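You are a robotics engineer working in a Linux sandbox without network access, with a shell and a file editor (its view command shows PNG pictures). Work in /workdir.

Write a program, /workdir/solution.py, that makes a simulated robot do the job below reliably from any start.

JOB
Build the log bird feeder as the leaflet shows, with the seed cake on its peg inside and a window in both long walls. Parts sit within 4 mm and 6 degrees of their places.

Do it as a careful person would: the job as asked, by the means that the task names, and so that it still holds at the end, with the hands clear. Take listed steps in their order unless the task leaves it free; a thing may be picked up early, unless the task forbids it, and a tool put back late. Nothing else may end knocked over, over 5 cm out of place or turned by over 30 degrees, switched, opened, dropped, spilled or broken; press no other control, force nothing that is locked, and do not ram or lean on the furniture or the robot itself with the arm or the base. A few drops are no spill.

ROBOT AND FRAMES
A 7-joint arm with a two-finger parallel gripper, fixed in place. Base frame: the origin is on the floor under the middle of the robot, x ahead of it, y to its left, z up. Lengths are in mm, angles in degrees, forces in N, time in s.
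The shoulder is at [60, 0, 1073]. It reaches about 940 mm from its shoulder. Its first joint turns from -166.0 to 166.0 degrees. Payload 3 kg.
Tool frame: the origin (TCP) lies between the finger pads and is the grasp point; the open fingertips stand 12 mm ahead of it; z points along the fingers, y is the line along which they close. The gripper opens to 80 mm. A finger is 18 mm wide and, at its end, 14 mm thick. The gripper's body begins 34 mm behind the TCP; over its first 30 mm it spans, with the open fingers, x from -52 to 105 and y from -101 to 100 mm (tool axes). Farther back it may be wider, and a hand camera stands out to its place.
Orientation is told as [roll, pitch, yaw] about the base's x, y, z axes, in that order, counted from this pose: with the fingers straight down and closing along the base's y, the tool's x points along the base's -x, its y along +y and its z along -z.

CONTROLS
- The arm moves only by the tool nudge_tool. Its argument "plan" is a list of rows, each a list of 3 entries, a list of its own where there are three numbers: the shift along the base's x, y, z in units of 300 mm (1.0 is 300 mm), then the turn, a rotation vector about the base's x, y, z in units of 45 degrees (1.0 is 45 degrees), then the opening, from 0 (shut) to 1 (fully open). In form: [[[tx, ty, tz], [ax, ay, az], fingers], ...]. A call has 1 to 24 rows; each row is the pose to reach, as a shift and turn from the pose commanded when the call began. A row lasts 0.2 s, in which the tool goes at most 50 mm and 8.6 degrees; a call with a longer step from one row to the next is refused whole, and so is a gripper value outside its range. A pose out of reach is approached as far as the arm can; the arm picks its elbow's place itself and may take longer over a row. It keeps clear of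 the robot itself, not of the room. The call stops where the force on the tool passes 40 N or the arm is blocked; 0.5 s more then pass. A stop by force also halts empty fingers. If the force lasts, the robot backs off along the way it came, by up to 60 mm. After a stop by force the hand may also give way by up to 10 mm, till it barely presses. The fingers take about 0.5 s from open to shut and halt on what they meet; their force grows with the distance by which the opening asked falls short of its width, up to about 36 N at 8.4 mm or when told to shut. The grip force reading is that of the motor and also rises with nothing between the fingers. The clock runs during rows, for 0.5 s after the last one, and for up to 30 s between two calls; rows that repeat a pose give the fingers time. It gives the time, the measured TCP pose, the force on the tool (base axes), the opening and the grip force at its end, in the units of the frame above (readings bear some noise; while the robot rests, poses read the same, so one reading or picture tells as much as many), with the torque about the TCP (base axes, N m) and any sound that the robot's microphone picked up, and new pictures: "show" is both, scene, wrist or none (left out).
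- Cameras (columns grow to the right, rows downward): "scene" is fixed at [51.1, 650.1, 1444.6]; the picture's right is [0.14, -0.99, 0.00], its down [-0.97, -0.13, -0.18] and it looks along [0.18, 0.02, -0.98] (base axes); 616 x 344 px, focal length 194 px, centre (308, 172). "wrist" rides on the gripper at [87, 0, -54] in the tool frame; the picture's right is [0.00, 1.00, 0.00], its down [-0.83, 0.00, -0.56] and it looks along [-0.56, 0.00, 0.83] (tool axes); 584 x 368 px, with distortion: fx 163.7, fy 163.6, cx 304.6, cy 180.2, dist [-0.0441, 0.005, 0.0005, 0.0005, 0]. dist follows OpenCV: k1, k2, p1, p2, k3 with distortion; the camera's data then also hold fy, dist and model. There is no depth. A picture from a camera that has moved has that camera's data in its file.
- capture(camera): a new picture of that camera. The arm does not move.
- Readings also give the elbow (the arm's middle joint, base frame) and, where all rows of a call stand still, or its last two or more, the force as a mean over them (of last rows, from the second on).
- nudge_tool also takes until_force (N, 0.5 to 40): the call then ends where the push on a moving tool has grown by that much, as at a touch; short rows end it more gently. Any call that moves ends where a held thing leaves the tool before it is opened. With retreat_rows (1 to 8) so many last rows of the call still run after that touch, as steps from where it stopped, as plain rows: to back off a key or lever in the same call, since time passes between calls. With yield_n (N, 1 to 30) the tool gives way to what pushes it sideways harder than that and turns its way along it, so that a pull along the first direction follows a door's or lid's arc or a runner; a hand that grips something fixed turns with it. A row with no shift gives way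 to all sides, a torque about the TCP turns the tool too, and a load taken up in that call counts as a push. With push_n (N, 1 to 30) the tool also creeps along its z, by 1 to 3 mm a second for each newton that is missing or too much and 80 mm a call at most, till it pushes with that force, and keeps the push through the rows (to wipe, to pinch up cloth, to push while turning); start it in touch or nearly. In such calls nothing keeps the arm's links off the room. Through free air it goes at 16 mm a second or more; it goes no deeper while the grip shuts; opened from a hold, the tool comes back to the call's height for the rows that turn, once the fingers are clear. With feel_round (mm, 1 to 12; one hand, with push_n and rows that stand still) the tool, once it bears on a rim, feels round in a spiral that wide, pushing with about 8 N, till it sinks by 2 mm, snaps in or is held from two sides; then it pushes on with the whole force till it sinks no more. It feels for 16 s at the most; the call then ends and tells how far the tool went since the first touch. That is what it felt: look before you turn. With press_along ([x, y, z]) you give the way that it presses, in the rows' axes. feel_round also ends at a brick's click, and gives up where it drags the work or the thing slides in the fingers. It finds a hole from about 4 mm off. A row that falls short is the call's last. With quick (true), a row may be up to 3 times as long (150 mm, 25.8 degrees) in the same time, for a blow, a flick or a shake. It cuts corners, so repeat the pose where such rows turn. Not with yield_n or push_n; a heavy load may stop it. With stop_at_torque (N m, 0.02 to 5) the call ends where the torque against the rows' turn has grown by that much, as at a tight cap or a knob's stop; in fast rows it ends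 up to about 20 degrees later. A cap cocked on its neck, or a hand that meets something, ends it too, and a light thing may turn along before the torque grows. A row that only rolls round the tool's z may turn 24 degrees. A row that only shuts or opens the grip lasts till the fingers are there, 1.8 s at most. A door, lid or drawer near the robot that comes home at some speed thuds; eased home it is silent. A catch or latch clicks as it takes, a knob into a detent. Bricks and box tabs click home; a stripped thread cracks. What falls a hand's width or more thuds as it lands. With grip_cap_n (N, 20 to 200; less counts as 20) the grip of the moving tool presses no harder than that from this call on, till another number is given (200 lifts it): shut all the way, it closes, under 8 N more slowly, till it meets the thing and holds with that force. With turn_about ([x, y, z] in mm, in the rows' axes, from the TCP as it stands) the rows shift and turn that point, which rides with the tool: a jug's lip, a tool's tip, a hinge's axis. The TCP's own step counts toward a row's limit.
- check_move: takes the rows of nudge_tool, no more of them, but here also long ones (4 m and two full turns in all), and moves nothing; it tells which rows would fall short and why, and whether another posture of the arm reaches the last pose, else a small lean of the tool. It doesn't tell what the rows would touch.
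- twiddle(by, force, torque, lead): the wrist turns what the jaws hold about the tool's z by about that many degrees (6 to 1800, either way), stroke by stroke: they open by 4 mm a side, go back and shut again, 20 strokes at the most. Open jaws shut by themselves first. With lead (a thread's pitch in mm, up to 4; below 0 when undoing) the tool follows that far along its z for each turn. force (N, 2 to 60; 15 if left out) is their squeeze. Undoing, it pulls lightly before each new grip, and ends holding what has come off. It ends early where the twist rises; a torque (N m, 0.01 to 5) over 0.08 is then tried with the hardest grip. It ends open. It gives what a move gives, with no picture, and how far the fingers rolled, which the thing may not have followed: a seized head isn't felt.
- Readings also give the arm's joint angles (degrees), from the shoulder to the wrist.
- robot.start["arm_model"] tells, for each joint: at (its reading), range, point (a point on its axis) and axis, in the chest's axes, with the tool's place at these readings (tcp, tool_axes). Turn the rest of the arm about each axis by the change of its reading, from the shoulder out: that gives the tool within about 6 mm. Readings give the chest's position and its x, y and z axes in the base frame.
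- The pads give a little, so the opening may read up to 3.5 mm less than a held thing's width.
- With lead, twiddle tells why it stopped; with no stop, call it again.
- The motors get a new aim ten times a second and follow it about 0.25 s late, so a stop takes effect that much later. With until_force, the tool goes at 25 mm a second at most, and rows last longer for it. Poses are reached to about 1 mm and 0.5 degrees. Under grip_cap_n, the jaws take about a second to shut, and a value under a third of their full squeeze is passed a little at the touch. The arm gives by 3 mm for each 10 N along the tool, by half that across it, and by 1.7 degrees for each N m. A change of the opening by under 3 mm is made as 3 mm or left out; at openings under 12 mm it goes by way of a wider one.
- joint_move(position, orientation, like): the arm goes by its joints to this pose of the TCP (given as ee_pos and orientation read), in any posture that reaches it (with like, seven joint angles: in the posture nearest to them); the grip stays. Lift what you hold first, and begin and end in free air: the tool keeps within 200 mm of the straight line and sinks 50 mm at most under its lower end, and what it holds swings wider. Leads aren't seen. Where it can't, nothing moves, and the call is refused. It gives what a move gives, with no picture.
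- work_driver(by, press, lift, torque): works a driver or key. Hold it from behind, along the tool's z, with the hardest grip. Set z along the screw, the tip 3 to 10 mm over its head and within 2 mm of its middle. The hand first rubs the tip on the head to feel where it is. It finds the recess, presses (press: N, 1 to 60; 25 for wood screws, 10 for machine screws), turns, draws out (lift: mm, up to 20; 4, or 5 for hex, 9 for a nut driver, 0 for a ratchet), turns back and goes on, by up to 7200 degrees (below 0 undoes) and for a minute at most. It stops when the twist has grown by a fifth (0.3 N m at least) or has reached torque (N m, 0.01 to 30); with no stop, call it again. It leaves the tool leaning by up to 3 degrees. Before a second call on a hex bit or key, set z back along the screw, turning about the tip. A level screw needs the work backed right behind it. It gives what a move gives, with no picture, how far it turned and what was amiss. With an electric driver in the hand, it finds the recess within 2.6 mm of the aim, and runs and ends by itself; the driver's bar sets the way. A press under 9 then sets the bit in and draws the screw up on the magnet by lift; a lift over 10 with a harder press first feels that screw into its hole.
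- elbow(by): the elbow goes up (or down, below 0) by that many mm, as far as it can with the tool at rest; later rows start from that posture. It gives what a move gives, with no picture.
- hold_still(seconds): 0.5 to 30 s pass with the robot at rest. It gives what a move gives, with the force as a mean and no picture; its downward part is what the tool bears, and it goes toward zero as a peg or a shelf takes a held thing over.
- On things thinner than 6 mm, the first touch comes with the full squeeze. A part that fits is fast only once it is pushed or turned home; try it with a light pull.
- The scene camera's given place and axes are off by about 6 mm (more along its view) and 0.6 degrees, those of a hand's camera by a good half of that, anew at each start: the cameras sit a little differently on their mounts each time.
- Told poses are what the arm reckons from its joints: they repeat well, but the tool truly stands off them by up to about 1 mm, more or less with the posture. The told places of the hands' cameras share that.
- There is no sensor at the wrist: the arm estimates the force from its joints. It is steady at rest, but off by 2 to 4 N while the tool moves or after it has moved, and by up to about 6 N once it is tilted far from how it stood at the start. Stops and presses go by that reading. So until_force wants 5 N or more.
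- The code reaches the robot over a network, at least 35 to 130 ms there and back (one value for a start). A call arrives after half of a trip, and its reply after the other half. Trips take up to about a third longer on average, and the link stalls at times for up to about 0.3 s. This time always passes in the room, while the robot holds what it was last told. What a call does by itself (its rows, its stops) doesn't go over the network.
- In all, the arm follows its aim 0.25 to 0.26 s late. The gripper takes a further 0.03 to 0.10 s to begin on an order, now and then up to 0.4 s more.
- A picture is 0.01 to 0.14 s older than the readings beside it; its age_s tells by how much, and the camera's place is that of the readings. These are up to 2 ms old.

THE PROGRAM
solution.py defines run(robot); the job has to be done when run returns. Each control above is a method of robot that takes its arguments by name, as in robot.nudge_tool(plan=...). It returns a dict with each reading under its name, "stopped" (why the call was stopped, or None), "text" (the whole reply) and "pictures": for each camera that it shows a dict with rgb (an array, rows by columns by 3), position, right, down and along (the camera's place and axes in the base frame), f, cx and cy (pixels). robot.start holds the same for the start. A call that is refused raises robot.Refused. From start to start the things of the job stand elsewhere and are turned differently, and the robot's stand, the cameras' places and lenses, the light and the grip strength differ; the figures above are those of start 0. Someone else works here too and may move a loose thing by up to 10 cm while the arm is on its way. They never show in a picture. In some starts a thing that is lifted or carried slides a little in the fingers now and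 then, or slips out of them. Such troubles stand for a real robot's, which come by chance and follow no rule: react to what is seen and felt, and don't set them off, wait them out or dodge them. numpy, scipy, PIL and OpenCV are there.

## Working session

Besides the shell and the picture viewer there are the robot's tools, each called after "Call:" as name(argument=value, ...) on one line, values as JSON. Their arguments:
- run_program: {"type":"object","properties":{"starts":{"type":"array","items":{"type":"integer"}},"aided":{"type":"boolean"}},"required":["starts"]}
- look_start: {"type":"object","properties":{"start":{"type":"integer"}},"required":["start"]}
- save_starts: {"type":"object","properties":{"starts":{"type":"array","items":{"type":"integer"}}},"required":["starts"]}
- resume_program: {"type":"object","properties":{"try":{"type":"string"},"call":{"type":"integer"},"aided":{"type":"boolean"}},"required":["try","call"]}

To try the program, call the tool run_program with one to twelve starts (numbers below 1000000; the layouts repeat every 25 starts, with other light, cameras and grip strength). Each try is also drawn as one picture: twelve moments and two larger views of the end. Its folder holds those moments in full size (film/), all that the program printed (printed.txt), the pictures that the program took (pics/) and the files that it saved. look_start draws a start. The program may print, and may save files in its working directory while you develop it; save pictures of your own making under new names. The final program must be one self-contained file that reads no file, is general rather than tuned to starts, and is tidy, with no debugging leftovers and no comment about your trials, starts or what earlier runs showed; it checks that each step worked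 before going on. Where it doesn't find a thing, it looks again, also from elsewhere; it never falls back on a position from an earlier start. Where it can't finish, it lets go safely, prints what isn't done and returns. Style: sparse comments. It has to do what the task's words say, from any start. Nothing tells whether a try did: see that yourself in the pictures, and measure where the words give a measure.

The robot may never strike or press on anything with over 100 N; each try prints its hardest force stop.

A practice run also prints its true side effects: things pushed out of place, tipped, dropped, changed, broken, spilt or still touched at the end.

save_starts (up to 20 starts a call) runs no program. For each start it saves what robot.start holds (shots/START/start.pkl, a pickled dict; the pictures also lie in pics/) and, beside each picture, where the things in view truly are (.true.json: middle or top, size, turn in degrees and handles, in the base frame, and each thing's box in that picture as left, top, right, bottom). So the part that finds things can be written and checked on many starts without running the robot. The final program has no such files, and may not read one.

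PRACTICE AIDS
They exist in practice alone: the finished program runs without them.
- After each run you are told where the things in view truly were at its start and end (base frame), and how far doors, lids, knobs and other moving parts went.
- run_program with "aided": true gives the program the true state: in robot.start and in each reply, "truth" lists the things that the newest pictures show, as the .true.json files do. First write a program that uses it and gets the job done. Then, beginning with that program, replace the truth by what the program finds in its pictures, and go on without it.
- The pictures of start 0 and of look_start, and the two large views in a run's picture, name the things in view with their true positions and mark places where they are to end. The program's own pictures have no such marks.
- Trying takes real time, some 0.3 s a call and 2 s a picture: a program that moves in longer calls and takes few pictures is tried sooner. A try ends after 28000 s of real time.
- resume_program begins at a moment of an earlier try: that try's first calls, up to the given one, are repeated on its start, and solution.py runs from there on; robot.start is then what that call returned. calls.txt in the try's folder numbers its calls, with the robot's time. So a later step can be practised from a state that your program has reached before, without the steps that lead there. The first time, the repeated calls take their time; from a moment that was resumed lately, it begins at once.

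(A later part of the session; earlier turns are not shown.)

```bash
cd /workdir; sed -n '/STEP 9/,$p' runs/056_start564/log.txt | cut -c1-200 | head -56; echo; sed -n '/STEP 8/,/STEP 9/p' runs/056_start549/log.txt | cut -c1-160 | grep -v "slot\|house True" | head -90
```

```text
 378  618  963 === STEP 9 roof half
 378  618  963 pick roof half [ 758. -191.  750.] c2.0 at [ 0. 17. 21.] dir [ 0.  0. -1.] close [ 0. -1.  0.] open 33
 380  622  966   there True roof half 0.79 [ 0.11 -0.28  0.   -0.   -0.    0.04]
 383  627  972   grip 11.3 31.8
 386  631  978   held 0.59 [-0.1  -0.45  0.33  0.39 -0.04 -0.01] w 11.3
 388  632  980   held 0.57 [ 0.05 -0.02 -0.05  0.02 -0.09  0.07] w 11.3
 388  632  983   house True [0.32, 0.32] [ 0.28  0.08 -0.58 -0.    0.    0.22]
 388  632  983   slot [-0.98  0.52  0.23 -0.    0.04 -0.09]
 390  637  987   insert from [-0.46 -9.45 22.74  0.21  0.16 -0.02]
 391  641  991      down [-0.22  1.09  0.29  0.21 -0.02 -0.1 ] [-2.0, 1.0, 5.3]
 391  641  991   inserted 0.3
 395  646  999   house True [0.53] [ 0.43  0.25  0.11 -0.   -0.   -0.33]
 395  646  999   slot [-0.98  0.54  0.24 -0.    0.03 -0.08]
 395  646  999     seat roof half 0.60 [1.24 0.12 0.31 0.58 0.07 0.06] 1.5
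 395  646  999   seated 0.60 [ 0.26  0.75  0.34 -0.    0.02 -0.05]
 395  646  999 pick roof half [ 614. -379.  750.] c3.1 at [ 0. 17. 21.] dir [ 0.  0. -1.] close [ 0. -1.  0.] open 33
 397  650 1002   there True roof half 0.75 [ 0.33 -0.34  0.    0.   -0.    0.02]
 400  655 1006   grip 11.3 32.4
 405  665 1018   held 0.71 [ 0.14  0.02 -9.97  1.05  0.14 -0.1 ] w 11.1
 405  665 1018   SLID roof half 0.71 [ 0.14  0.02 -9.97  1.05  0.14 -0.1 ]
 407  667 1022   held 0.70 [ 0.16  0.11 -0.2   0.1  -0.14 -0.02] w 11.1
 409  668 1024   held 0.70 [-0.08 -0.09  0.12 -0.02  0.08  0.1 ] w 11.1
 409  668 1028   house True [0.25, 0.24] [-0.65 -0.38  0.67  0.    0.    1.67]
 409  668 1028   slot [ 0.95 -0.55 -0.25  0.    0.04 -0.09]
 411  673 1032   insert from [ -0.06 -10.88  21.83   0.24  -0.08  -0.13]
 412  675 1036 STOP stopped in row 8: the held thing left the tool; the commanded pose is now the measured one [689.1, 94.0, 876.0] [-2.6, -0.6, 2.0] 0.0
 412  675 1036      down [ 0.4  -4.44  7.84  0.24 -0.12 -0.04] [-2.6, -0.6, 2.0]
 413  677 1037      ring [ 0.75 -3.86  5.8   0.24 -0.19  0.37] [-1.5, -1.6, 0.5]
 414  679 1038      down [ 0.95 -0.06 -2.25  0.24 -0.19  0.37] [-0.4, -0.5, 1.1]
 414  679 1038   inserted -2.5
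 418  684 1043   house True [0.52] [-0.14  1.12 -0.26  0.   -0.   -1.34]
 418  684 1043   slot [ 0.97 -0.51 -0.23  0.    0.05 -0.1 ]
 418  684 1043     seat roof half 0.06 [ 0.39  0.52  0.12 -0.25  0.07  0.06] 0.8
 421  692 1052   house True [0.2, 0.21] [-0.2   0.01  0.08  0.   -0.   -0.29]
 421  692 1052   slot [ 0.97 -0.5  -0.23  0.    0.05 -0.11]
 421  692 1052     CHECK again roof half 0.05 [ 0.24  0.64  0.11  0.32 -0.63  0.45] 1.8
 421  692 1052   SEARCH [('roof half', 1)] [693.29  72.6  854.69]
 423  697 1057    spotted 1 (260, 0.55, (0,)) []
 429  708 1071    spotted 4 (260, 0.4, (0, 25, 60, 95)) []
 443  727 1097    spotted 7 (2000, 0.15, (0, 25)) [('roof half', array([-117.,  523.,  746.]), 0.27, array([-0.05,  0.08,  1.  ]), True)]
 445  735 1104    spotted 1 (260, 0.55, (0,)) []
 449  742 1115    spotted 3 (260, 0.4, (0, 25, 60, 95)) []
 449  742 1115   SEARCHED [] missing [('roof half', 1)]
 449  742 1115   NOT SEATED 0.05 [ 1.22  0.14 -0.12  0.32 -0.58  0.34]
 451  751 1120   straighten [64.5, 9.1, 39.2, 145.2, -30.5, 6.7, 23.6] [102.8, -3.4, 6.0, 123.5, 0.1, 59.9, 0.1]
 451  751 1120   SEARCH [('roof half', 1)] [676.99  11.65 758.52]
 454  758 1126    spotted 1 (260, 0.55, (0,)) []
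 460  768 1141    spotted 4 (260, 0.4, (0, 25, 60, 95)) []
 474  790 1166    spotted 7 (2000, 0.15, (0, 25)) [('roof half', array([ 949., -154.,  750.]), 0.17, array([0., 0., 1.]), False)]
 477  802 1175    spotted 1 (260, 0.55, (0,)) []
 481  811 1185    spotted 3 (260, 0.4, (0, 25, 60, 95)) []
 481  811 1185   SEARCHED [] missing [('roof half', 1)]
 481  811 1185 Traceback (most recent call last):
  File "<string>", line 46, in g
  File "solution.py", line 1897, in build
    self.work_on(min(self.unfinished()))

 334  533  816 === STEP 8 ridge
 334  533  821 pick ridge [555.  51. 761.] c0.0 at [ 0.  0. 20.] dir [ 0.  0. -1.] close [ 0. -1.  0.] open 36
 337  545  829   there True ridge 0.71 [-0.06  0.16  0.   -0.   -0.   -0.05]
 340  550  832   grip 13.7 23.9
 344  556  842   held 0.48 [ 0.52 -0.17  0.13  0.07 -0.77  0.05] w 13.7
 346  558  845   held 0.47 [ 0.33 -0.53 -0.27 -0.91 -0.42 -0.09] w 13.7
 348  561  848   insert from [ 0.09  0.56 23.92  0.06 -0.29  0.1 ]
 349  564  855      down [ 0.12  0.31  0.52 -0.04 -0.19  0.  ] [-0.8, -1.2, 3.9]
 349  564  855   inserted 0.5
 353  568  861     seat ridge 0.77 [-0.3  -0.21  2.33  0.02  2.24 -0.43] 5.8
 355  574  866     CHECK again ridge 0.75 [-0.   -0.53  1.21  0.4   1.87 -0.49] 4.3
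 355  574  866   NOT SEATED 0.75 [-0.36  0.2   1.23  0.4   1.87 -0.11]
 355  574  866 pick ridge [481. 355. 868.] c0.0 at [ 0.  0. 17.] dir [ 0.  0. -1.] close [ 0. -1.  0.] open 36
 357  580  870   there True ridge 0.80 [ 0.05 -0.73  0.   -0.66  0.03  0.01]
 360  585  874   grip 13.7 24.0
 363  588  880   held 0.48 [ 0.53  1.9  -0.61  3.1  -2.01  0.16] w 13.7
 365  589  882   held 0.43 [ 1.71  0.01  1.22 -0.12  1.75 -0.21] w 13.7
 367  591  885   insert from [ 0.02  0.39 23.75 -0.08  0.15 -0.32]
 368  594  891      down [-0.25  0.21  8.74  0.02  0.35 -0.32] [-0.3, -0.5, -0.9]
 369  597  896      ring [ 0.09  0.45  6.96  0.02 -0.15  0.48] [0.3, -1.1, 0.1]
 370  599  899      down [0.36 0.43 2.65 0.22 0.15 0.48] [-0.4, -1.1, 1.8]
 371  601  905      ring [0.64 0.24 2.65 0.02 0.15 0.68] [0.5, -0.1, 3.1]
 372  604  913      ring [1.03 0.41 2.45 0.12 0.25 0.78] [-0.8, -2.6, 2.7]
 373  607  921      ring [1.03 0.15 2.45 0.22 0.25 0.58] [-0.4, -0.3, 2.2]
 374  611  930      ring [ 1.77 -0.39  2.35 -0.18  0.15  0.48] [-0.5, -1.0, 4.3]
 374  611  930   INSERT FAILED 2.3
 377  613  935   held 0.52 [ 1.52 -0.01 -0.48  0.09  0.42 -0.09] w 13.7
 379  616  938   insert from [-0.18  0.05 23.87 -0.19  0.16 -0.28]
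 380  619  945      down [-1.27  0.61  8.37  0.01  0.26 -0.28] [0.9, -1.8, 2.5]
 381  621  951      ring [-0.64  0.75  8.17  0.11  0.26  0.52] [0.5, 0.4, 3.5]
 382  624  957      ring [0.38 0.59 8.17 0.31 0.37 0.52] [0.3, 0.0, 3.7]
 383  627  965      ring [1.05 0.19 7.97 0.21 0.26 0.42] [1.5, -1.4, 4.9]
 384  631  974      ring [1.64 0.31 7.98 0.11 0.16 0.62] [-0.1, 0.4, 4.7]
 384  631  974   INSERT FAILED 8.0
 387  634  980   held 0.51 [ 0.16  0.08 -0.17  0.03  0.08  0.05] w 13.7
 389  636  983   insert from [ 0.31 -0.08 23.46  0.04 -0.16 -0.08]
 390  639  990      down [-1.2   0.75  8.32  0.14  0.44 -0.08] [0.7, -1.9, 0.1]
 391  641  995      ring [-0.58  0.69  8.33 -0.16  0.24  0.42] [0.3, -2.2, 5.0]
 392  644 1002      ring [0.23 0.84 8.44 0.14 0.14 0.42] [0.5, -0.5, 3.4]
 393  647 1011      ring [0.55 0.5  8.24 0.24 0.24 0.32] [1.2, -1.6, 4.1]
 394  651 1020      ring [1.56 0.06 8.54 0.24 0.14 0.32] [0.3, -1.8, 3.2]
 394  651 1020   INSERT FAILED 8.5
 398  659 1035   held 0.38 [99.49  0.24 -0.12 -0.02 -0.16  0.14] w 13.7
 398  659 1035   SLID ridge 0.38 [99.49  0.24 -0.12 -0.02 -0.16  0.14]
 398  659 1035   SET ASIDE
 399  659 1039   held 0.38 [ 1.32 -0.06 -0.12 -0.07  0.08 -0.05] w 13.7
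 401  665 1047   held 0.32 [-108.88    2.96   -0.07    4.6    -0.63    0.17] w 13.7
 401  665 1047   SLID ridge 0.32 [-108.88    2.96   -0.07    4.6    -0.63    0.17]
 401  665 1047   SET ASIDE
 402  665 1048   held 0.42 [-2.49  0.15  2.87  0.18  9.86  0.06] w 13.7
 402  665 1048   SLID ridge 0.42 [-2.49  0.15  2.87  0.18  9.86  0.06]
 404  668 1052   held 0.52 [ 2.23 -0.26 -0.1  -0.43 -4.2  -0.06] w 13.7
 409  674 1059   there True ridge 0.33 [ 3.35 -4.21 -0.   -0.   -0.    0.28]
 409  674 1060 pick ridge [273. 570. 761.] c0.1 at [-9.  0. 32.] dir [ 0.  0. -1.] close [0. 1. 0.] open 36
 412  682 1065   there True ridge 0.67 [ 0.45 -1.8   0.   -0.   -0.   -1.14]
 415  687 1069   grip 13.7 23.7
 419  696 1081   held 0.69 [ 0.69  0.35  0.6   0.52 -0.75 -0.09] w 13.7
 421  697 1083   held 0.64 [-0.06 -0.1  -0.24 -0.09  0.46 -0.  ] w 13.7
 423  699 1086   insert from [-0.81  0.46 23.66 -0.07 -0.19 -0.16]
 424  703 1090      down [-0.83  0.36  1.12  0.03  0.11 -0.26] [-2.0, -3.3, 5.2]
 424  703 1090   inserted 1.1
 428  707 1096     seat ridge 0.77 [ 0.02 -0.35  0.06  0.14 -0.1  -0.7 ] 1.5
 428  707 1096   seated 0.77 [-0.75  0.32  0.02 -0.   -0.   -0.27]
 428  707 1096 === STEP 9 roof half
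```

```bash
cd /workdir; wc -l src/*.py; cat src/c_plan.py
```

```text
   232 src/a_shapes.py
   619 src/b_vision.py
   362 src/c_plan.py
   111 src/d_arm.py
   598 src/e_build.py
  1922 total


# ---------------------------------------------------------------- the leaflet's steps

def roof_slot(side, raised=0):
    """A roof half on its pegs; with its eave raised by some degrees it rests on its upper edge."""
    return turn(Z, side) @ shift(45 + raised / 8, 0, 113.6 + 0.73 * raised) @ turn(Z, -90) @ turn(X, raised - SLOPE) @ shift(0, 14.6, -3.25)


def across(height):
    return [shift(x, 0, height) @ turn(Z, 90) for x in (58, -58)]


def lengthwise(height):
    return [shift(0, y, height) for y in (44, -44)]


# Each step has a kind, its places on the floor and the step that it rests on.
STEPS = [("cake", [shift(0, 0, 15)], None), ("short log", across(16.2), None), ("notch-up log", lengthwise(28.5), 1),
         ("short log", across(40.7), 2), ("notch-down log", lengthwise(53), 3), ("short log", across(65.2), 4),
         ("perch", [shift(0, -88, 15)], None), ("gable", lengthwise(77.5), 5), ("ridge", [shift(0, 0, 106) @ turn(Z, 90)], 7),
         ("roof half", [roof_slot(0), roof_slot(180)], 7)]

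# How wide each kind is in the fingers, how far from its middle it rests, how deep its seat is, and how high it may read when home.
Build = namedtuple("Build", "width span depth play")
BUILD = {"cake": Build(49.6, 0, 20, 1), "short log": Build(18, 44, 6, 1), "notch-up log": Build(18, 58, 6, 1),
         "notch-down log": Build(18, 58, 6, 1), "perch": Build(9.6, 40, 12, 1.4), "gable": Build(18, 58, 6, 0.2),
         "ridge": Build(13.6, 44, 21, 1.3), "roof half": Build(11.3, 44, 22, 1)}
Rest = namedtuple("Rest", "regrasps pose release")
STOCK = Counter(piece(kind) for kind, slots, _ in STEPS for _ in slots)

# The peg or post by which a part is turned up from its side: where and at what angle it is pinched, and its width.
PIVOTS = {"gable": ((46.5, 7, 54.6), 70, 6), "perch": ((40, 10, 10.2), 65, 15.8)}


@functools.cache
def rests(kind):
    """The ways that a part can lie: the regrasps to get it upright, its pose, and a pose from which it settles into that."""
    ways = [(0, 0, 0, 0)]
    if piece(kind) in ("short log", "window log", "ridge"):
        rolls = (90, -90, 180) if kind == "ridge" else (90, -90, 180, 45, -45, 135, -135)
        ways += [(1, 0, 90, 0), (1, 0, -90, 0)] + [(2, roll, 0, 0) for roll in rolls]
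    elif kind in PIVOTS:
        ways += [(0, 0, 0, 15), (0, 0, 0, -15), (1, 90, 0, 0), (1, -90, 0, 0)]
    return [Rest(regrasps, resting(kind, roll, pitch), resting(kind, roll + lean, pitch)) for regrasps, roll, pitch, lean in ways]


def best_rest(kind, tool, opening):
    """The way nearest to upright in which the part can be put down from this hold; long parts are stood on end on the way."""
    for rest in rests(kind):
        if (rest.release @ tool)[2, 2] < -UPRIGHT:
            lowest = apply(rest.release @ tool, hand_points(opening))[:, 2].min()
            if lowest > -3:
                return rest._replace(release=moved(rest.release, max(1 - lowest, 0) * Z))
    return Rest(3, None, None)


def variants(kind):
    """The ways to bring a part into its slot, as poses in the slot's frame with their costs."""
    if kind == "roof half":
        return [(inv(roof_slot(0)) @ roof_slot(0, raised), raised / 2) for raised in (0, 6, 12)]
    return [(turn(Z, angle), 0) for angle in range(0, 360, 15 if kind == "cake" else 180)]


# ---------------------------------------------------------------- planning

SHOULDER = np.array([60, 0, 1073])
UPPER_ARM, FOREARM = 326.6, 392.8
DOWN = turn(Y, 180)
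FINGER = Shape((0, finger_solids(0)[:2])).skin
BODY = Shape((0, [box((-32, 32), (-102, 102), (-100, -34)) + [plane((d * 12, 0, 10), (d * 22, 0, -34)) for d in (1, -1)],
                  box((-53, 0), (-40, 40), (-100, -46)), box((0, 80), (-16, 16), (-100, -46)),
                  box((68, 116), (-18, 18), (-95, -42))]), spacing=6).skin
WRIST = Shape((0, [cone(0, 0, (-260, -100), 60, sides=8)]), spacing=30).skin
SET_ASIDE = 15.0
UPRIGHT = 0.55  # the least downward share of the fingers' direction
Grasp = namedtuple("Grasp", "cost part tool roll width opening slide", defaults=[None] * 5)


@functools.lru_cache(64)
def hand_points(opening):
    finger = FINGER + opening / 2 * Y
    return np.vstack([BODY[BODY[:, 2] > -90], WRIST, finger, finger * (1, -1, 1)]).astype(np.float32)


def twist(poses):
    """The hand's yaw against the line from the shoulder, in the range that the wrist turns through."""
    return wrap(heading(-poses[..., :2, 0].T) - heading((poses[..., :3, 3] - SHOULDER).T) - 45) + 45


def strain(poses):
    """How awkward each tool pose is for the arm; infinite where it is out of reach."""
    axis = poses[:, :3, 2]
    back = SHOULDER - (poses[:, :3, 3] - 207 * axis)
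    along, outward = (back * axis).sum(1), -back[:, :2] / norm(back[:, :2])[:, None]
    stretch, wrung = np.hypot(along, norm(back - along[:, None] * axis) - 88), abs(twist(poses) - 45)
    forearm = 77.8 - np.degrees(np.arctan2(back[:, 2], norm(back[:, :2]) - 88)) - corner(FOREARM, stretch, UPPER_ARM)
    folded = np.degrees(np.arctan2((axis[:, :2] * outward).sum(1), -axis[:, 2])) - forearm
    cost = np.maximum(abs(stretch - 460) - 220, 0) / 10 + np.maximum(wrung - 100, 0) / 25 + np.maximum(folded, 0) / 4
    return np.where((stretch > 190) & (stretch < 710) & (wrung < 157) & (folded < 48) & (axis[:, 2] < -UPRIGHT), cost, np.inf)


class Relief:
    """The heights of everything on the table around a spot."""

    def __init__(self, clouds, table, centre, extent=300, cell=1.0):
        self.low, self.cell, self.widened = np.float32(centre[:2] - extent), cell, {}
        self.heights = np.full((int(2 * extent / cell),) * 2, table, np.float32)
        points = np.vstack(clouds)
        points = points[(abs(points[:, :2] - centre[:2]) < extent - cell).all(1)]
        np.maximum.at(self.heights, self.index(points), np.float32(points[:, 2]))

    def index(self, points):
        cells = np.clip((points[..., :2] - self.low) / self.cell, 0, len(self.heights) - 1).astype(np.int32)
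        return cells[..., 0], cells[..., 1]

    def room(self, poses, points, margin):
        """How far the points, carried by each pose, stay above the things widened by the margin."""
        if margin not in self.widened:
            x, y = np.meshgrid(*[np.arange(-(margin // self.cell), margin // self.cell + 1) * self.cell] * 2)
            self.widened[margin] = cv2.dilate(self.heights, np.uint8(np.hypot(x, y) <= margin))
        poses = np.float32(poses)
        world = np.float32(points) @ poses[:, :3, :3].transpose(0, 2, 1) + poses[:, None, :3, 3]
        return (world[..., 2] - self.widened[margin][self.index(world)]).min(1)

    def crowding(self, poses, opening, least=1.5):
        """A cost for how near the hand comes to things; infinite where it would touch."""
        cost, points = strain(poses), hand_points(opening)
        for margin, price in ((least, np.inf), (3, 3), (6, 1)):
            open_ = np.nonzero(np.isfinite(cost))[0]
            cost[open_[self.room(poses[open_], points, margin) < margin - 0.1]] += price
        return cost


def pinches(kind, rest):
    """Tool poses from above, across the part as it lies, with their costs and the part's width there."""
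    shape, pad = SHAPES[kind], np.array(list(itertools.product(np.linspace(-7.5, 7.5, 6), [0], np.linspace(-4.5, 10.5, 6))))
    top, steps = apply(rest, shape.corners)[:, 2].max(), (shape.high[0] - 5) // 9
    for pitch in (0, 10, -10, 20, -20, 30, -30, 45, -45):
        lowest = 12 * np.cos(np.radians(pitch)) + 9 * np.sin(np.radians(abs(pitch))) + (9.2 if kind == "roof half" else 1.6)
        for x, z in [(0, 17)] if kind == "cake" else itertools.product(np.arange(-steps, steps + 1) * 9, np.arange(lowest, top + 9, 3)):
            pose = inv(rest) @ shift(x, 0, z) @ turn(Y, pitch) @ DOWN
            skin = apply(inv(pose), shape.skin)
            between = skin[(abs(skin[:, 0]) < 9) & (abs(skin[:, 2] - 3) < 9), 1]
            if len(between) and np.ptp(between) < 60:
                pose, width = pose @ shift(y=(between.min() + between.max()) / 2), round(np.ptp(between), 1)
                touching = (shape.distance(apply(pose, [pad + side * (width / 2 - 1) * Y for side in (1, -1)])) < 0).mean()
                if touching > 0.24:
                    cost = 4 * (1 - touching) + 25 * max(0.38 - touching, 0) + (x / 35) ** 2 + (pitch / 14) ** 2
                    spins = [spin for spin, _ in variants(kind)] if kind == "cake" else [pose @ turn(Z, flip) @ inv(pose) for flip in (0, 180)]
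                    yield from ((cost, spin @ pose, width) for spin in spins)
    if kind in PIVOTS and abs(rest[2, 1]) > 0.9:
        ((x, y, z), angle, width), side = PIVOTS[kind], np.sign(rest[2, 1])
        yield from ((5, shift(d * x, side * y, z) @ turn(Z, 90 * side) @ turn(Y, angle) @ DOWN, width) for d in (1, -1))


@functools.cache
def grips(kind):
    """Costs, tool poses in the part's frame, rolls against its faces, widths, openings, and the put-downs before it can be built in."""
    options = []
    for rest in [way.pose for way in rests(kind) if way.pose[2, 0] ** 2 < 0.5 and np.allclose(way.pose, way.release)]:
        itself = Relief([apply(rest, SHAPES[kind].skin)], 0, np.zeros(3), 250)
        for cost, pose, width in pinches(kind, rest):
            steady = pose[2, 2] < -0.93 and abs(pose[0, 3]) <= 0.66 * BUILD[kind].span + 0.1 and abs(width - BUILD[kind].width) < 1
            detours = 0 if steady else 1 + best_rest(kind, pose, round(width + 4)).regrasps
            cost += max(10 - itself.room(rest @ pose[None], BODY, 2)[0], 0) / 2
            for roll in (0, 8, -8, 15, -15, 22, -22) if rest[2, 2] > 0.9 else [0]:
                tool, least = pose @ turn(X, roll), round(width + 6 + 0.6 * abs(roll))
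                for opening, margin, price in [(least, 0, abs(roll) / 2)] if roll else [(least, 1.5, 0), (least + 6, 1.5, 0), (least, 0, 5)]:
                    if detours < 4 and itself.room(rest @ tool[None], hand_points(opening), margin)[0] > 0.3:
                        options.append((cost + price, tool, roll, width, opening, max(detours, abs(roll) > 15)))
                        break
    return [np.array(column) for column in zip(*sorted(options, key=lambda o: o[0] + SET_ASIDE * o[5] ** 2))]


@functools.cache
def pushing_hands():
    """Poses of the shut hand, upright and tilted, with the fingertips just over the origin or over a board lying there."""
    hands = [turn(Z, towards) @ turn(Y, tilt) @ turn(Z, yaw) @ DOWN
             for tilt in (0, 20, 40) for towards in range(0, 360, 30 if tilt else 360) for yaw in range(0, 360, 30)]
    tips = np.array(list(itertools.product((-9, 9), (-14.5, 14.5), [12])))
    return np.array([moved(hand, (lift - apply(hand, tips)[:, 2].min()) * Z - 12 * hand[:3, 2] * (1, 1, 0)) for hand in hands for lift in (2, 9)])


def pushed(part, spot, slide):
    """Roughly how a lying part moves when a spot of it is pushed along."""
    gyration, lever = 0.55 * part.shape.high[0], np.cross(spot - part.middle, slide)[2] / norm(slide)
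    step = slide / (1 + (lever / gyration) ** 2)
    return shift(*part.middle + step) @ turn(Z, np.degrees(norm(step) * lever / gyration ** 2)) @ shift(*-part.middle)


class Scene:
    """What is known of the table: the house so far (its floor first), the loose parts and what else is in the way."""

    def __init__(self, table, floor, fixtures, ground):
        self.table, self.house, self.fixtures, self.ground = table, [floor], fixtures, ground
        self.loose, self.failed = [], []

    @property
    def floor(self):
        return self.house[0]

    def relief(self, parts, centre, **size):
        return Relief([p.skin for p in parts + self.fixtures] + [self.ground.clutter], self.table, centre, **size)

    def others(self, part):
        return [p for p in self.house + self.loose if p is not part]

    def planned(self, first, last):
        return [Part(kind, self.floor.pose @ slot) for kind, slots, _ in STEPS[first:last] for slot in slots]

    def open_slots(self, step):
        return [slot for slot in STEPS[step][1] if not any(p.step == step and norm(p.slot[:3, 3] - slot[:3, 3]) < 1 for p in self.house)]

    def supports(self, step):
        return [p for p in self.house[1:] if p.step == STEPS[step][2]]

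    def outermost(self):
        top = max((p.step for p in self.house[1:] if p.kind != "perch"), default=None)
        return [p for p in self.house[1:] if p.step == top or p.kind == "perch"]

    def doubt(self, poses):
        """A cost for tool poses like those that the hand has failed at."""
        alike = [(norm(poses[:, :3, 3] - pose[:3, 3]) < 20) & ((poses[:, :3, :3] * pose[:3, :3]).sum((1, 2)) > 2.992) for pose in self.failed]
        return 6.0 * np.sum(alike, axis=0) ** 2

    def seat_costs(self, site, kind, slots, tools, margin):
        """The cost of building with each grasp, by slot and variant."""
        cost = lambda poses: site.crowding(poses, BUILD[kind].width + 3, margin) + self.doubt(poses)
        return np.array([[price + cost(self.floor.pose @ slot @ variant @ tools) for variant, price in variants(kind)] for slot in slots])

    def grasp(self, part, obstacles, slots=()):
        """The best grasp of the part; it costs dearly if the part has to be put down on its way into a slot."""
        costs, poses, rolls, widths, openings, detours = grips(part.kind)
        around, itself = self.relief(obstacles, part.middle), Relief([part.skin], self.table, part.middle, 200)
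        site = self.relief(obstacles, self.floor.middle) if slots else None
        costs = costs + SET_ASIDE * detours ** 2 + 1e3 * np.isinf(strain(part.pose @ poses)) + self.doubt(part.pose @ poses)
        order = np.argsort(costs, kind="stable")
        best = Grasp(np.inf, part)
        for chunk in np.array_split(order, len(order) // 60 + 1):
            if costs[chunk[0]] >= min(best.cost, 1e3):
                break
            for opening, roll in set(zip(openings[chunk], rolls[chunk])):
                chosen = chunk[(openings[chunk] == opening) & (rolls[chunk] == roll)]
                chosen = chosen[itself.room(part.pose @ poses[chosen], hand_points(opening), 0) > 0]
                total = costs[chosen] + around.crowding(part.pose @ poses[chosen], opening)
                if site:
                    fit_for = np.nonzero((detours[chosen] == 0) & (total < best.cost))[0]
                    holds = poses[chosen[fit_for]] @ turn(X, -roll)
                    total[fit_for] += self.seat_costs(site, part.kind, slots, holds, 1).min((0, 1)).clip(max=SET_ASIDE)
                if len(total) and total.min() < best.cost:
                    best = Grasp(total.min(), part, poses[chosen[total.argmin()]], roll, widths[chosen[total.argmin()]], opening)
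        for wider in (8, 8) if best.tool is not None else ():
            if min(relief.room(part.pose @ best.tool[None], hand_points(best.opening + wider), 3)[0] for relief in (around, itself)) > 1:
                best = best._replace(opening=best.opening + wider)
        return best

    def seat_for(self, part, held, slots):
        """The slot and the variant that suit this hold; None if there is no such."""
        tool = inv(held)
        if abs(tool[0, 3]) > 0.66 * BUILD[part.kind].span + 8 or tool[2, 2] > -0.88 or abs(tool[2, 1]) > 0.1:
            return None
        costs = self.seat_costs(self.relief(self.others(part), self.floor.middle), part.kind, slots, tool[None], 0)[..., 0]
        slot, variant = np.unravel_index(costs.argmin(), costs.shape)
        return (slots[slot], variants(part.kind)[variant][0]) if costs.min() < SET_ASIDE else None

    def next_grasp(self, part, slots=(), avoid=()):
        """A grasp of the part or, if it is hemmed in, of a loose part that has to go first."""
        direct = self.grasp(part, self.others(part), slots)
        if direct.tool is not None or len(avoid) > 1:
            return direct
        neighbours = [p for p in part.near(self.loose) if p not in avoid]
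        groups = [[p] for p in neighbours] + [list(pair) for pair in itertools.combinations(neighbours, 2)]
        if np.isfinite(self.grasp(part, self.house).cost):
            for group in sorted(groups, key=lambda g: sum(norm(p.middle - part.middle) for p in g))[:12]:
                if np.isfinite(self.grasp(part, [p for p in self.others(part) if p not in group]).cost):
                    first = self.next_grasp(group[0], (), avoid + (part,))
                    if first.tool is not None:
                        return first._replace(cost=first.cost + 2 * SET_ASIDE)
        return direct

    def push(self, part):
        """Where to set the shut fingers beside a part that can't be grasped, and the slide that takes it to where it can."""
        others, best, half = self.others(part), Grasp(np.inf, part), part.shape.high[0]
        around, itself = self.relief(others, part.middle), Relief([part.skin], self.table, part.middle, 200)
        centre = shift(*part.middle[:2], self.table) @ turn(Z, heading(part.pose[:, 0]))
        lying = centre @ resting(part.kind) if part.propped else part.pose
        for angle, x in [(0, 0), (180, 0), *itertools.product((90, -90, 60, 120, -60, -120), half * np.array([0, 0.5, -0.5, 0.85, -0.85]))]:
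            way, hands = (centre @ turn(Z, angle))[:3, 0], centre @ shift(x) @ pushing_hands()
            poses = np.array([shift(*-back * way) @ hands for back in range(int(half) + 30, -20, -4)])
            first_touch = np.argmin([itself.room(row, hand_points(0)[::4], 3) > 0 for row in poses], axis=0)
            starts = poses[first_touch - 1, np.arange(len(hands))][first_touch > 0]
            starts = starts[itself.room(starts, hand_points(0), 2) > 0]
            costs = around.crowding(starts, 0) + self.doubt(starts) + 20 * (1 + starts[:, 2, 2]) + abs(x) / 20 + 4 * (angle % 90 > 0)
            starts, costs = starts[np.argsort(costs)[:40]], np.sort(costs)[:40]
            for length in range(30, 61 if x else 181, 30):
                motion = pushed(part, apply(centre, x * X), length * way)
                costs = np.maximum(costs, around.crowding(shift(*length * way) @ starts, 0))
                if (costs.min(initial=np.inf) >= best.cost or around.room(motion[None], part.skin[::20] + 3 * Z, 0)[0] < 0
                        or not self.ground.holds(apply(motion, part.middle + 20 * np.array([X, -X, Y, -Y])))):
                    break
                total = costs.min() + length / 15 + self.grasp(Part(part.kind, motion @ lying), others).cost
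                if total < best.cost:
                    best = Grasp(total, part, inv(part.pose) @ starts[costs.argmin()], opening=0, slide=length * way)
        return best

    def endangered(self, step, spared):
        """A loose part that the hand could hardly get at once this step is built."""
        coming = self.planned(step, step + 1)
        for part in self.floor.near(self.loose, 60):
            if part is not spared:
                later = [p for p in part.near(self.loose) if turn_of(p.kind, step) >= turn_of(part.kind, step) and p is not spared]
                if self.grasp(part, self.house + coming + later).cost > self.grasp(part, self.house + later).cost + 8:
                    return part
        return None

    def way_in(self, part, tool, opening):
        """A low shift that takes a held part in from the table's edge, if possible to where there is bare mat around it."""
        steps, outline = grid((-150, -150), (151, 151), 0, 30).reshape(-1, 3), part.skin[::8]
        ways = np.array([[shift(*share * step) for step in steps] for share in np.linspace(0, 1, 8)])
        relief = self.relief(self.others(part), part.middle, extent=500, cell=4.0)
        points = np.vstack([apply(tool, hand_points(opening)[::4]), outline])
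        lifts = np.max([20 - relief.room(poses, points, 16) for poses in ways], axis=0).clip(0)
        costs = self.ground.exposure(part.middle + steps) + 1.5 * lifts + norm(steps) / 6 - relief.room(ways[-1], outline, 48) / 2
        best = np.argmin(costs + strain(ways[-1] @ tool))
        return steps[best] + lifts[best] * Z

    def free_spot(self, part, held, opening, step):
        """A Rest on the bare mat, as upright as the hold allows, where the part can be picked up well when its turn comes."""
        centre, rest = self.floor.middle, best_rest(part.kind, inv(held), opening)
        if rest.pose is None:
            return None
        now = self.relief(self.others(part), centre, extent=800, cell=4.0)
        later = self.relief(self.others(part) + self.planned(step, turn_of(part.kind, step, last=True) + 1), centre, extent=800, cell=4.0)
        points = self.ground.mosaic.points[::2, ::2][self.ground.mat[::2, ::2]]
        points = points[abs(norm(points[:, :2] - SHOULDER[:2]) - 560) < 200]
        places = np.tile([turn(Z, yaw) for yaw in range(0, 360, 15)], (len(points), 1, 1))
        places[:, :3, 3] = np.repeat(points, 24, axis=0)
        tool, hand = rest.release @ inv(held), part.pose @ inv(held)
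        costs = norm(places[:, :2, 3] - part.pose[:2, 3]) / 60 + abs(twist(places @ tool) - twist(hand)) / 90
        costs += strain(places @ tool) + self.doubt(places @ tool) + np.maximum(300 - norm(places[:, :2, 3] - centre[:2]), 0) / 30
        costs += self.ground.exposure(places[:, :2, 3]) / 25
        outline = apply(rest.pose, part.shape.skin[::len(part.shape.skin) // 60]) * (1, 1, 0) + Z
        _, tools, _, _, openings, detours = grips(part.kind)
        tools = rest.pose @ tools
        usual = np.nonzero((detours <= rest.regrasps) & (tools[:, 2, 2] < -UPRIGHT))[0]
        itself = Relief([apply(rest.pose, part.shape.skin)], 0, np.zeros(3), 250)
        usual = list(itertools.islice((k for k in usual if itself.room(tools[None, k], hand_points(openings[k]), 0)[0] > 0.3), 4))
        for margin in (32, 24, 12):
            for chunk in np.array_split(places[np.argsort(costs)[:np.isfinite(costs).sum()]], 200):
                chunk = chunk[self.ground.holds(outline @ chunk[:, :3, :3].transpose(0, 2, 1) + chunk[:, None, :3, 3])]
                chunk = chunk[later.room(chunk, outline, margin) > 0]
                chunk = chunk[now.room(chunk @ tool, hand_points(opening + 4), 8) > 0]
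                easy = [(strain(chunk @ tools[k]) < 2) & (later.room(chunk @ tools[k], hand_points(openings[k] + 4), 12) > 1.4) for k in usual]
                for place in chunk[np.any(easy, axis=0)]:
                    return rest._replace(pose=place @ rest.pose, release=place @ rest.release)
        return None


def turn_of(kind, step, last=False):
    """The next step, or the last, that takes a part of this kind."""
    return ([k for k in range(step, len(STEPS)) if STEPS[k][0] == kind] or [step])[-last]
```

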